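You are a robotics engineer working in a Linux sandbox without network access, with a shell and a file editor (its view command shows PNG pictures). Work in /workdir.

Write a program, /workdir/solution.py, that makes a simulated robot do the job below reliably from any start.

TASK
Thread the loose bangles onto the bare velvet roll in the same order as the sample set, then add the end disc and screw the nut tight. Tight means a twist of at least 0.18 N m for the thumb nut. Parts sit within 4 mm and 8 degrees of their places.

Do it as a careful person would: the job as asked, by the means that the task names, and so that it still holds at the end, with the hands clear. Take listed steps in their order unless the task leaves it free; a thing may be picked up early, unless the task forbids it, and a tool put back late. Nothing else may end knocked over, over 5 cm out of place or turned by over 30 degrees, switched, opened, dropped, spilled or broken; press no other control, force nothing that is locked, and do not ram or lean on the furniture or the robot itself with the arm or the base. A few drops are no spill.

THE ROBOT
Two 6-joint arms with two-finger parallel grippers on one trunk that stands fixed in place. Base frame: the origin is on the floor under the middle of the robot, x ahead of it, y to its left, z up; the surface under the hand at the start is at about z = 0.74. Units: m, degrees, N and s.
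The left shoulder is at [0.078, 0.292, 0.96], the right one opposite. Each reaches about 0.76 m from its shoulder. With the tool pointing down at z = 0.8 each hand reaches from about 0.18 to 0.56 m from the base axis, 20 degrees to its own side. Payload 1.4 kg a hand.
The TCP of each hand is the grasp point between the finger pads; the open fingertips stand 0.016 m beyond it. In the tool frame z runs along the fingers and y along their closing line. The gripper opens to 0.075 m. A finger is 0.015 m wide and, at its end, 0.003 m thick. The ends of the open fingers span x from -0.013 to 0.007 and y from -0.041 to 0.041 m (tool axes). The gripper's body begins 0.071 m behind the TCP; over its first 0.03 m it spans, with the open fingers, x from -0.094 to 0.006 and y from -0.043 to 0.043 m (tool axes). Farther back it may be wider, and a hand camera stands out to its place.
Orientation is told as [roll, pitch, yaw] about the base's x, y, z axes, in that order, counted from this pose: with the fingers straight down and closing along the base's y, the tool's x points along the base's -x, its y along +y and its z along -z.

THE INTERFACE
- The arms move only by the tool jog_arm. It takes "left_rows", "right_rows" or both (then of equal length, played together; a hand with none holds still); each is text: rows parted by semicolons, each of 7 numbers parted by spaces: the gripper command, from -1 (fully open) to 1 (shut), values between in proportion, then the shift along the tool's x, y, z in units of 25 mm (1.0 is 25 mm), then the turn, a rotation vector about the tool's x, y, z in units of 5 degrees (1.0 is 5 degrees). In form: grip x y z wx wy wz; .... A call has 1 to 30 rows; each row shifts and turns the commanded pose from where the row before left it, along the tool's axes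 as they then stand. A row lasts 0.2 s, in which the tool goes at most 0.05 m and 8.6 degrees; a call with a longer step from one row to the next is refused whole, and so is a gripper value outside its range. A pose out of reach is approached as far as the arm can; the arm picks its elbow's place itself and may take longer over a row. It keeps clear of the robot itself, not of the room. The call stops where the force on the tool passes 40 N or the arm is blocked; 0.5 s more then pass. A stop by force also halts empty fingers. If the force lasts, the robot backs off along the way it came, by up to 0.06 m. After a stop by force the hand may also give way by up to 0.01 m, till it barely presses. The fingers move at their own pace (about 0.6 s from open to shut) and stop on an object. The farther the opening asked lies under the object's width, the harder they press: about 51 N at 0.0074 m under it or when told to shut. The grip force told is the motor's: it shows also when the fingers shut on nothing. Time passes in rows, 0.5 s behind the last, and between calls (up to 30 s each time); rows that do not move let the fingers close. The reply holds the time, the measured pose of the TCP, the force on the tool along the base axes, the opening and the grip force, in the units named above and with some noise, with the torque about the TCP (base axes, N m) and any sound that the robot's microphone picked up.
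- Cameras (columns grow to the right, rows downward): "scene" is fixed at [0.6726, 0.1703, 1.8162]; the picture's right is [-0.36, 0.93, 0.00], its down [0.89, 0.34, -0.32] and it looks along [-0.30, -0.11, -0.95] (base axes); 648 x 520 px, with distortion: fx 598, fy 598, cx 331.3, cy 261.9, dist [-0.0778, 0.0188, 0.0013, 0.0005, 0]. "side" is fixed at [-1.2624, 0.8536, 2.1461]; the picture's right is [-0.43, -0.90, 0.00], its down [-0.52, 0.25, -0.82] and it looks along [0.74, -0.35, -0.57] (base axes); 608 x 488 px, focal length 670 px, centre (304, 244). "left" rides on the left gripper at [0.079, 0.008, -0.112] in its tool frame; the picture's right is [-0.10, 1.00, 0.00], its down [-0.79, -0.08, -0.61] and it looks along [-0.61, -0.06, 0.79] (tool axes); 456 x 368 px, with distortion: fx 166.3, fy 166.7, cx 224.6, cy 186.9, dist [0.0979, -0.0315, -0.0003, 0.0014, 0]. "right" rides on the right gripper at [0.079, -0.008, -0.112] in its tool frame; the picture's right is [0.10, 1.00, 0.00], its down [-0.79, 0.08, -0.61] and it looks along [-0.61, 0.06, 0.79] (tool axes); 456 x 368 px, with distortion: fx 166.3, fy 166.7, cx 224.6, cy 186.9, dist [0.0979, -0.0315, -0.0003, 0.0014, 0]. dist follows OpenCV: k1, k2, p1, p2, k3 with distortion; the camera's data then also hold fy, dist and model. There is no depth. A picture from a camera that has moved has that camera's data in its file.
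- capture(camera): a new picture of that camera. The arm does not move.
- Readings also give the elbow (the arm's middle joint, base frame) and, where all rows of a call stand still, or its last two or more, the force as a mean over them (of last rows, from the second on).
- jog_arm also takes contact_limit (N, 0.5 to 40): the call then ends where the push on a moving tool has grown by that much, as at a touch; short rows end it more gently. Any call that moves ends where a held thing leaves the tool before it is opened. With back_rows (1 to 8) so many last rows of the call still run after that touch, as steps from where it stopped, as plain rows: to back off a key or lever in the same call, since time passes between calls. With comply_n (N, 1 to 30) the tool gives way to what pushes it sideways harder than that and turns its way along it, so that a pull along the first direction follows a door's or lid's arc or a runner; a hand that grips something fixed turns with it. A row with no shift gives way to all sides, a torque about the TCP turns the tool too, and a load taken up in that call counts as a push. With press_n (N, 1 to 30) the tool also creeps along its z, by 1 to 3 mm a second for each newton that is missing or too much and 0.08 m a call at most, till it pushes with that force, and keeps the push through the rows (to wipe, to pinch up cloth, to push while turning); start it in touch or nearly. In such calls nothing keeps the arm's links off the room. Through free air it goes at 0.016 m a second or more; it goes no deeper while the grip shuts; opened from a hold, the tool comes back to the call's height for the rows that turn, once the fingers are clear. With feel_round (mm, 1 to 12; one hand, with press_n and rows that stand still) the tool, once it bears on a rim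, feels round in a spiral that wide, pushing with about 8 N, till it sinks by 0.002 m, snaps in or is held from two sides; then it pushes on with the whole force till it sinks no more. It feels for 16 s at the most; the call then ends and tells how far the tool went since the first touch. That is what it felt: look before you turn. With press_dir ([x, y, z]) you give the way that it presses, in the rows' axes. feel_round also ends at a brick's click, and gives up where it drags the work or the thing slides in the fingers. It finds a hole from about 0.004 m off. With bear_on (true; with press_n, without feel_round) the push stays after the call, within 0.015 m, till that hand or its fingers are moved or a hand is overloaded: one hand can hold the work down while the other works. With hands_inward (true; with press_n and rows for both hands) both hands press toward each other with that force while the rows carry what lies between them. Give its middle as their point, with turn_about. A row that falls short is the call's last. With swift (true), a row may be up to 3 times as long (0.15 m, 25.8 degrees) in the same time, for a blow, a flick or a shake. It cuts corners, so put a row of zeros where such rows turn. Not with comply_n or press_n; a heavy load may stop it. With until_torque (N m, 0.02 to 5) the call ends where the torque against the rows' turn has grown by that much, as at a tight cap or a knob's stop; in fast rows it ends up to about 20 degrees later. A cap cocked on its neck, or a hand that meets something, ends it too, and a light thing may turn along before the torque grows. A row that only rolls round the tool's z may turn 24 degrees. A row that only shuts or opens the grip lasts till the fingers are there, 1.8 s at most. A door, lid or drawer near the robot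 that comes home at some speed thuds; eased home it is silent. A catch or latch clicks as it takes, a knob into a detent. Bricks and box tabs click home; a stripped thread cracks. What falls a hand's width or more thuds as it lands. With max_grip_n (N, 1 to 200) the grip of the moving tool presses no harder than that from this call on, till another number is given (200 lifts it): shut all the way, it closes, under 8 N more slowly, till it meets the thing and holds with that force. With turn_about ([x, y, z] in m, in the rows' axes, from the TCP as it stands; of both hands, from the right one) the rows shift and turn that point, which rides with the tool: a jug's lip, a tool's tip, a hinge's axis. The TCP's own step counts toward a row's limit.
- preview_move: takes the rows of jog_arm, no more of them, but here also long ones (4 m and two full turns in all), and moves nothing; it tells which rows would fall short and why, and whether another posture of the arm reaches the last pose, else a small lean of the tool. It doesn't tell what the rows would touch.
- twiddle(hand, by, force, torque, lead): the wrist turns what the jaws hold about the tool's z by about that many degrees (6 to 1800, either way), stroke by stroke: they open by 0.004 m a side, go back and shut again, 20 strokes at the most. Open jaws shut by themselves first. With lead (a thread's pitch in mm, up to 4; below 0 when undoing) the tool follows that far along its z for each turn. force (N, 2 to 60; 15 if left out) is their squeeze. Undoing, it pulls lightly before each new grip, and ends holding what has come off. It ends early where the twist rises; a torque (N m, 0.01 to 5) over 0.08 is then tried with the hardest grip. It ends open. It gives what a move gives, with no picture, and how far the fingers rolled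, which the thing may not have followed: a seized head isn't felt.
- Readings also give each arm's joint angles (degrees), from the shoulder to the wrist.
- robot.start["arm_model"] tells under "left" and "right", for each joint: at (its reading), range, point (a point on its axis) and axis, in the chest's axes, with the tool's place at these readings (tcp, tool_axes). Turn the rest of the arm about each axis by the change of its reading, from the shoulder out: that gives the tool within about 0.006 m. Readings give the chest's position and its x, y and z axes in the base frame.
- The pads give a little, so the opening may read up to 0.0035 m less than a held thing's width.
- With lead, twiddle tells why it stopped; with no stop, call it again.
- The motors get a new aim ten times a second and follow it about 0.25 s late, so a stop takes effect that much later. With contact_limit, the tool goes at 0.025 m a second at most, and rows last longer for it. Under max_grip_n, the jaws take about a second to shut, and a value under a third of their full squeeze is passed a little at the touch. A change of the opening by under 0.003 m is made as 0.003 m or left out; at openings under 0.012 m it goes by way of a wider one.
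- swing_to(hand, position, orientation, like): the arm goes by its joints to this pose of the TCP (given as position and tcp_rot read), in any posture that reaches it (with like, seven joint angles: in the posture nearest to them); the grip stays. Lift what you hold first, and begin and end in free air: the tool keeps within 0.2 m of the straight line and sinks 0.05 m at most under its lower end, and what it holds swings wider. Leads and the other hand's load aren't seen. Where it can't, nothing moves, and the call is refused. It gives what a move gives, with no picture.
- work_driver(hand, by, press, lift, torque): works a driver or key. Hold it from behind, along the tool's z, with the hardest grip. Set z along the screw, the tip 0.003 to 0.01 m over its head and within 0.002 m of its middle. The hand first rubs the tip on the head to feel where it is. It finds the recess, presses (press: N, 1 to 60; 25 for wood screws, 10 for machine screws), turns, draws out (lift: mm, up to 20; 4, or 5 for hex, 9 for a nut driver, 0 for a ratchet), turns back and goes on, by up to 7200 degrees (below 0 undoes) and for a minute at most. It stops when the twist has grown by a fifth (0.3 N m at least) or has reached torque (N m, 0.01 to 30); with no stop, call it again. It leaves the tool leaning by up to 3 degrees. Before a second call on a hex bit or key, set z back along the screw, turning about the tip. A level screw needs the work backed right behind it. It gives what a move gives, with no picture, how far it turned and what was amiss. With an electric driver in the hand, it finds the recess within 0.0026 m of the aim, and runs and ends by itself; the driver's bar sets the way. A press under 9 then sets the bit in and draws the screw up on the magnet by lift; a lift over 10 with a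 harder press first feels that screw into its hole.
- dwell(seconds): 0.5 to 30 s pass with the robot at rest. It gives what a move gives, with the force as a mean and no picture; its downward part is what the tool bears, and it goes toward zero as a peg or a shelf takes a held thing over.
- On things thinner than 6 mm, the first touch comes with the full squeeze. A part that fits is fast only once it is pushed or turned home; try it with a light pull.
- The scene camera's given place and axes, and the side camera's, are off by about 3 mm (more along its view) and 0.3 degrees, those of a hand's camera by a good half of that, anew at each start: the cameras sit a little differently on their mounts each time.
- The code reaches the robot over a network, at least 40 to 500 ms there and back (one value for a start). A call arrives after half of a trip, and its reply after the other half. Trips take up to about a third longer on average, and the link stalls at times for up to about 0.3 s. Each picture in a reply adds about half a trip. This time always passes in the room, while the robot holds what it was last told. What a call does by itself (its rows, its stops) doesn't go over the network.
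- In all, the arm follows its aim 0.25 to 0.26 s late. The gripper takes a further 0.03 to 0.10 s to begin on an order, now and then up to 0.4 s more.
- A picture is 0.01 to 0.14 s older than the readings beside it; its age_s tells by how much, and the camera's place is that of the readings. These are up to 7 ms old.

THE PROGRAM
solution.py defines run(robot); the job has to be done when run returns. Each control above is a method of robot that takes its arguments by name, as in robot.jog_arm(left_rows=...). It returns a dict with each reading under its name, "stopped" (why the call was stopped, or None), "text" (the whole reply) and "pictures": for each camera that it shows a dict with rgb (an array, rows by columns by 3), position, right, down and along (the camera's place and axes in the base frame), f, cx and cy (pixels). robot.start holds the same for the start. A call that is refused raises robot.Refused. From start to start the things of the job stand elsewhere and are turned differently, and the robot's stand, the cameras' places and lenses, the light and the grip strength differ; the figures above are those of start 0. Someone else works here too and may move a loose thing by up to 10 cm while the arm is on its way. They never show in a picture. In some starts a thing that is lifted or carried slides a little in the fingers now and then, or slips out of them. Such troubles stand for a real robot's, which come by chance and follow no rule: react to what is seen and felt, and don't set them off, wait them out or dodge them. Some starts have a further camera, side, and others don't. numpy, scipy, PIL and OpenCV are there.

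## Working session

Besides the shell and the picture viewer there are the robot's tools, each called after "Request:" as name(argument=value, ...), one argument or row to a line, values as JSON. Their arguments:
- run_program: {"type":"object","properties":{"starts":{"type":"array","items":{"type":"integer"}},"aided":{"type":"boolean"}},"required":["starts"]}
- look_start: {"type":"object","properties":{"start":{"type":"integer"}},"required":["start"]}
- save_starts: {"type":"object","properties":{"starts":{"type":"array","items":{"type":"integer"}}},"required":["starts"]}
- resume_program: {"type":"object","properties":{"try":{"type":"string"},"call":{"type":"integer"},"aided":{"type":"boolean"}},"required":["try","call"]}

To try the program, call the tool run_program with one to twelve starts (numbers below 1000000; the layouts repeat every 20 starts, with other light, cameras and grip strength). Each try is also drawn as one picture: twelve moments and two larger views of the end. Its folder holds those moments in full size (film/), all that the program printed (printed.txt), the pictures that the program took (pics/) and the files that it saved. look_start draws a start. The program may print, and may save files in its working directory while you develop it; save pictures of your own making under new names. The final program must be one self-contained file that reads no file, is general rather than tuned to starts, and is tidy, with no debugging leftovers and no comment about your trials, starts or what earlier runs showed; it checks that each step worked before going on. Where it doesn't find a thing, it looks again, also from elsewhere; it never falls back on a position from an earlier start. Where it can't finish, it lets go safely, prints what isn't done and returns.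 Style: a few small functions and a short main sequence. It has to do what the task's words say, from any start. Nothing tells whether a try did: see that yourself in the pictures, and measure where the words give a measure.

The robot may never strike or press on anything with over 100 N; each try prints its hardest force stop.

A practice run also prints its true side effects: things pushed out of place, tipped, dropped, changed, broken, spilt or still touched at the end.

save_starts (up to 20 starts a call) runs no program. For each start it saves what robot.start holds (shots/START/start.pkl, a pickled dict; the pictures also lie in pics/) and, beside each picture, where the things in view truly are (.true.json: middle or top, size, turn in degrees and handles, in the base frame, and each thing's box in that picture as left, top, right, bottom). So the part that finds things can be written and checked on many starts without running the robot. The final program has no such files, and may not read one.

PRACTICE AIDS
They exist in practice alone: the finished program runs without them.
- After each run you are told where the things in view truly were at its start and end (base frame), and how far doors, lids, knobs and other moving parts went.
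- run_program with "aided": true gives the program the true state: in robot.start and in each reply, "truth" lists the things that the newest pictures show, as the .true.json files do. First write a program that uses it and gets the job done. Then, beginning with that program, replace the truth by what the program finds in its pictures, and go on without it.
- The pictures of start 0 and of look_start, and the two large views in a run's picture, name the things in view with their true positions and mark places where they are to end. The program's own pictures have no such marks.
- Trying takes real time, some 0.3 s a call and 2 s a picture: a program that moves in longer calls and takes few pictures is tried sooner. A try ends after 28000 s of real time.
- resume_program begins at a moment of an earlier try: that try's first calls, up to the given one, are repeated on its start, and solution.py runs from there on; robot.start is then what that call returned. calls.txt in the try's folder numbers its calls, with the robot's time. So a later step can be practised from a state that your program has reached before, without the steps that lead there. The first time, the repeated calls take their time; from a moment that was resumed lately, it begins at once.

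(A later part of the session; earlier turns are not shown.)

View /workdir/runs/041_start1055/film.png

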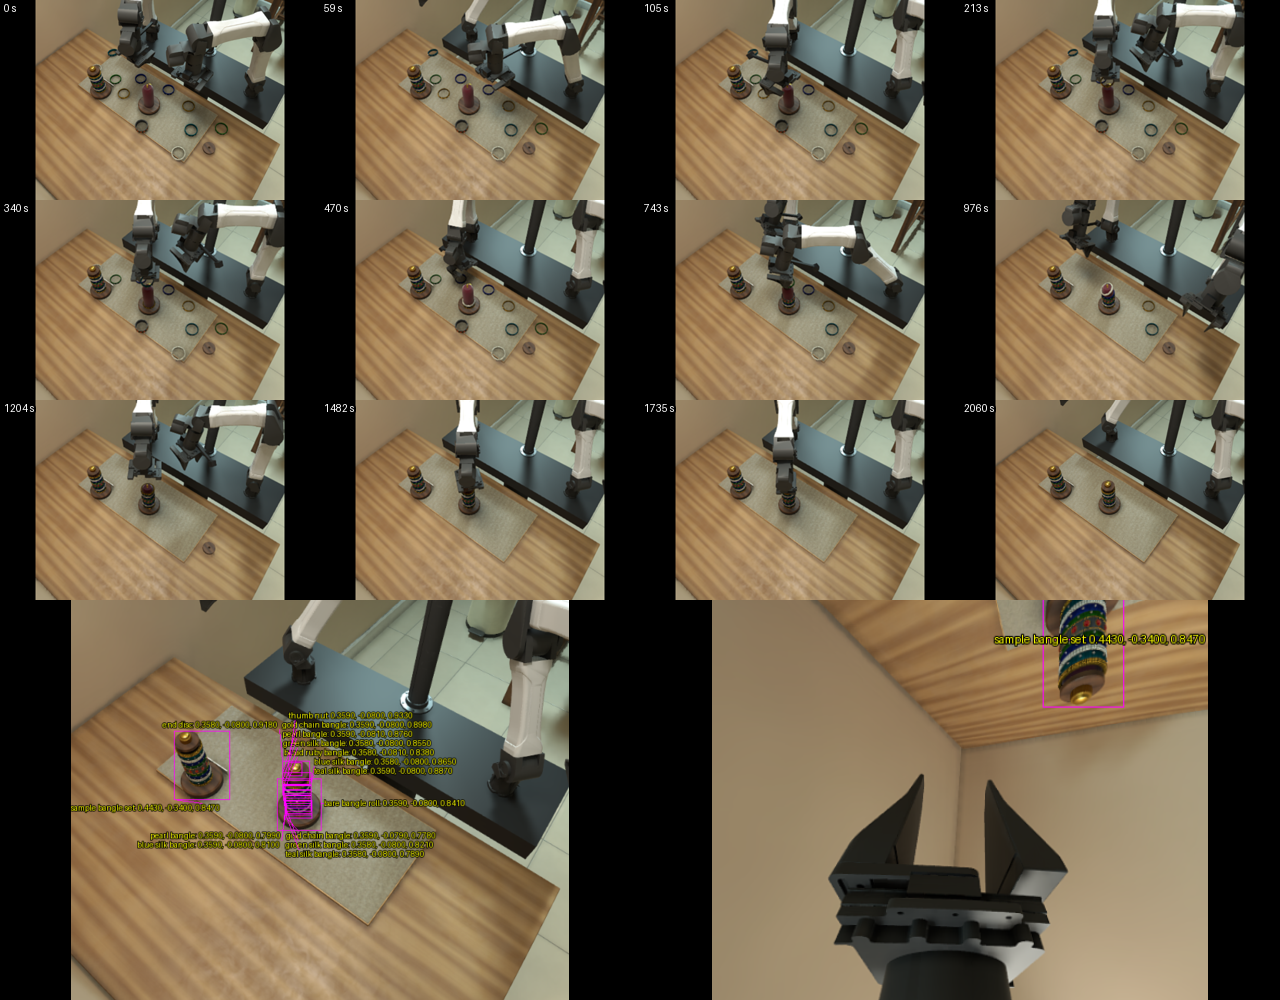

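```bash
cd /workdir && cmp solution.py runs/041_start1055/solution.py && echo same && for r in runs/038_start1024 runs/039_* runs/041_*; do echo "$r: $(grep -v '^The set' $r/printed.txt | sort | uniq -c | tr -s ' ' | tr '\n' '|')"; done; head -20 solution.py
```

```text
same
runs/038_start1024: 
runs/039_start1028: 
runs/039_start1031:  1 the pearl part is not in the fingers; trying again|
runs/039_start1033: 
runs/039_start1034: 
runs/039_start1035:  1 Not finished: the nut part does not get onto the roll. On the roll: gold, teal, pearl, blue, green, ruby, green, blue, pearl, teal, gold, disc; the nut is not tight.| 5 no nut part is found within reach; trying again| 1 the green part is not in the fingers; trying again| 2 the nut part is not in the fingers; trying again|
runs/039_start1037:  1 the gold part has turned in the fingers; trying again| 1 the left arm stopped: it would meet the robot or leave its reach; trying again|
runs/039_start1038:  1 the hand does not get to the disc part; trying again|
runs/039_start1039:  1 the teal part is not in the fingers; trying again|
runs/041_start1055:  1 the teal part is not in the fingers; trying again|
"""Thread the loose bangles onto the bare roll in the sample set's order, add the end disc and screw the nut tight.

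The hand cameras find each thing by fitting its outline, and the same pictures calibrate the arms. Each part is centred
over the roll by sight, let go, and seen to be on before the next is fetched. The nut is turned till its twist rises.
"""
import contextlib
import copy
import functools
import itertools
from collections import Counter, namedtuple

import cv2
import numpy as np
from scipy import ndimage
from scipy.spatial.transform import Rotation

X, Y, UP = np.eye(3)


# ---------------------------------------------------------------- geometry
```

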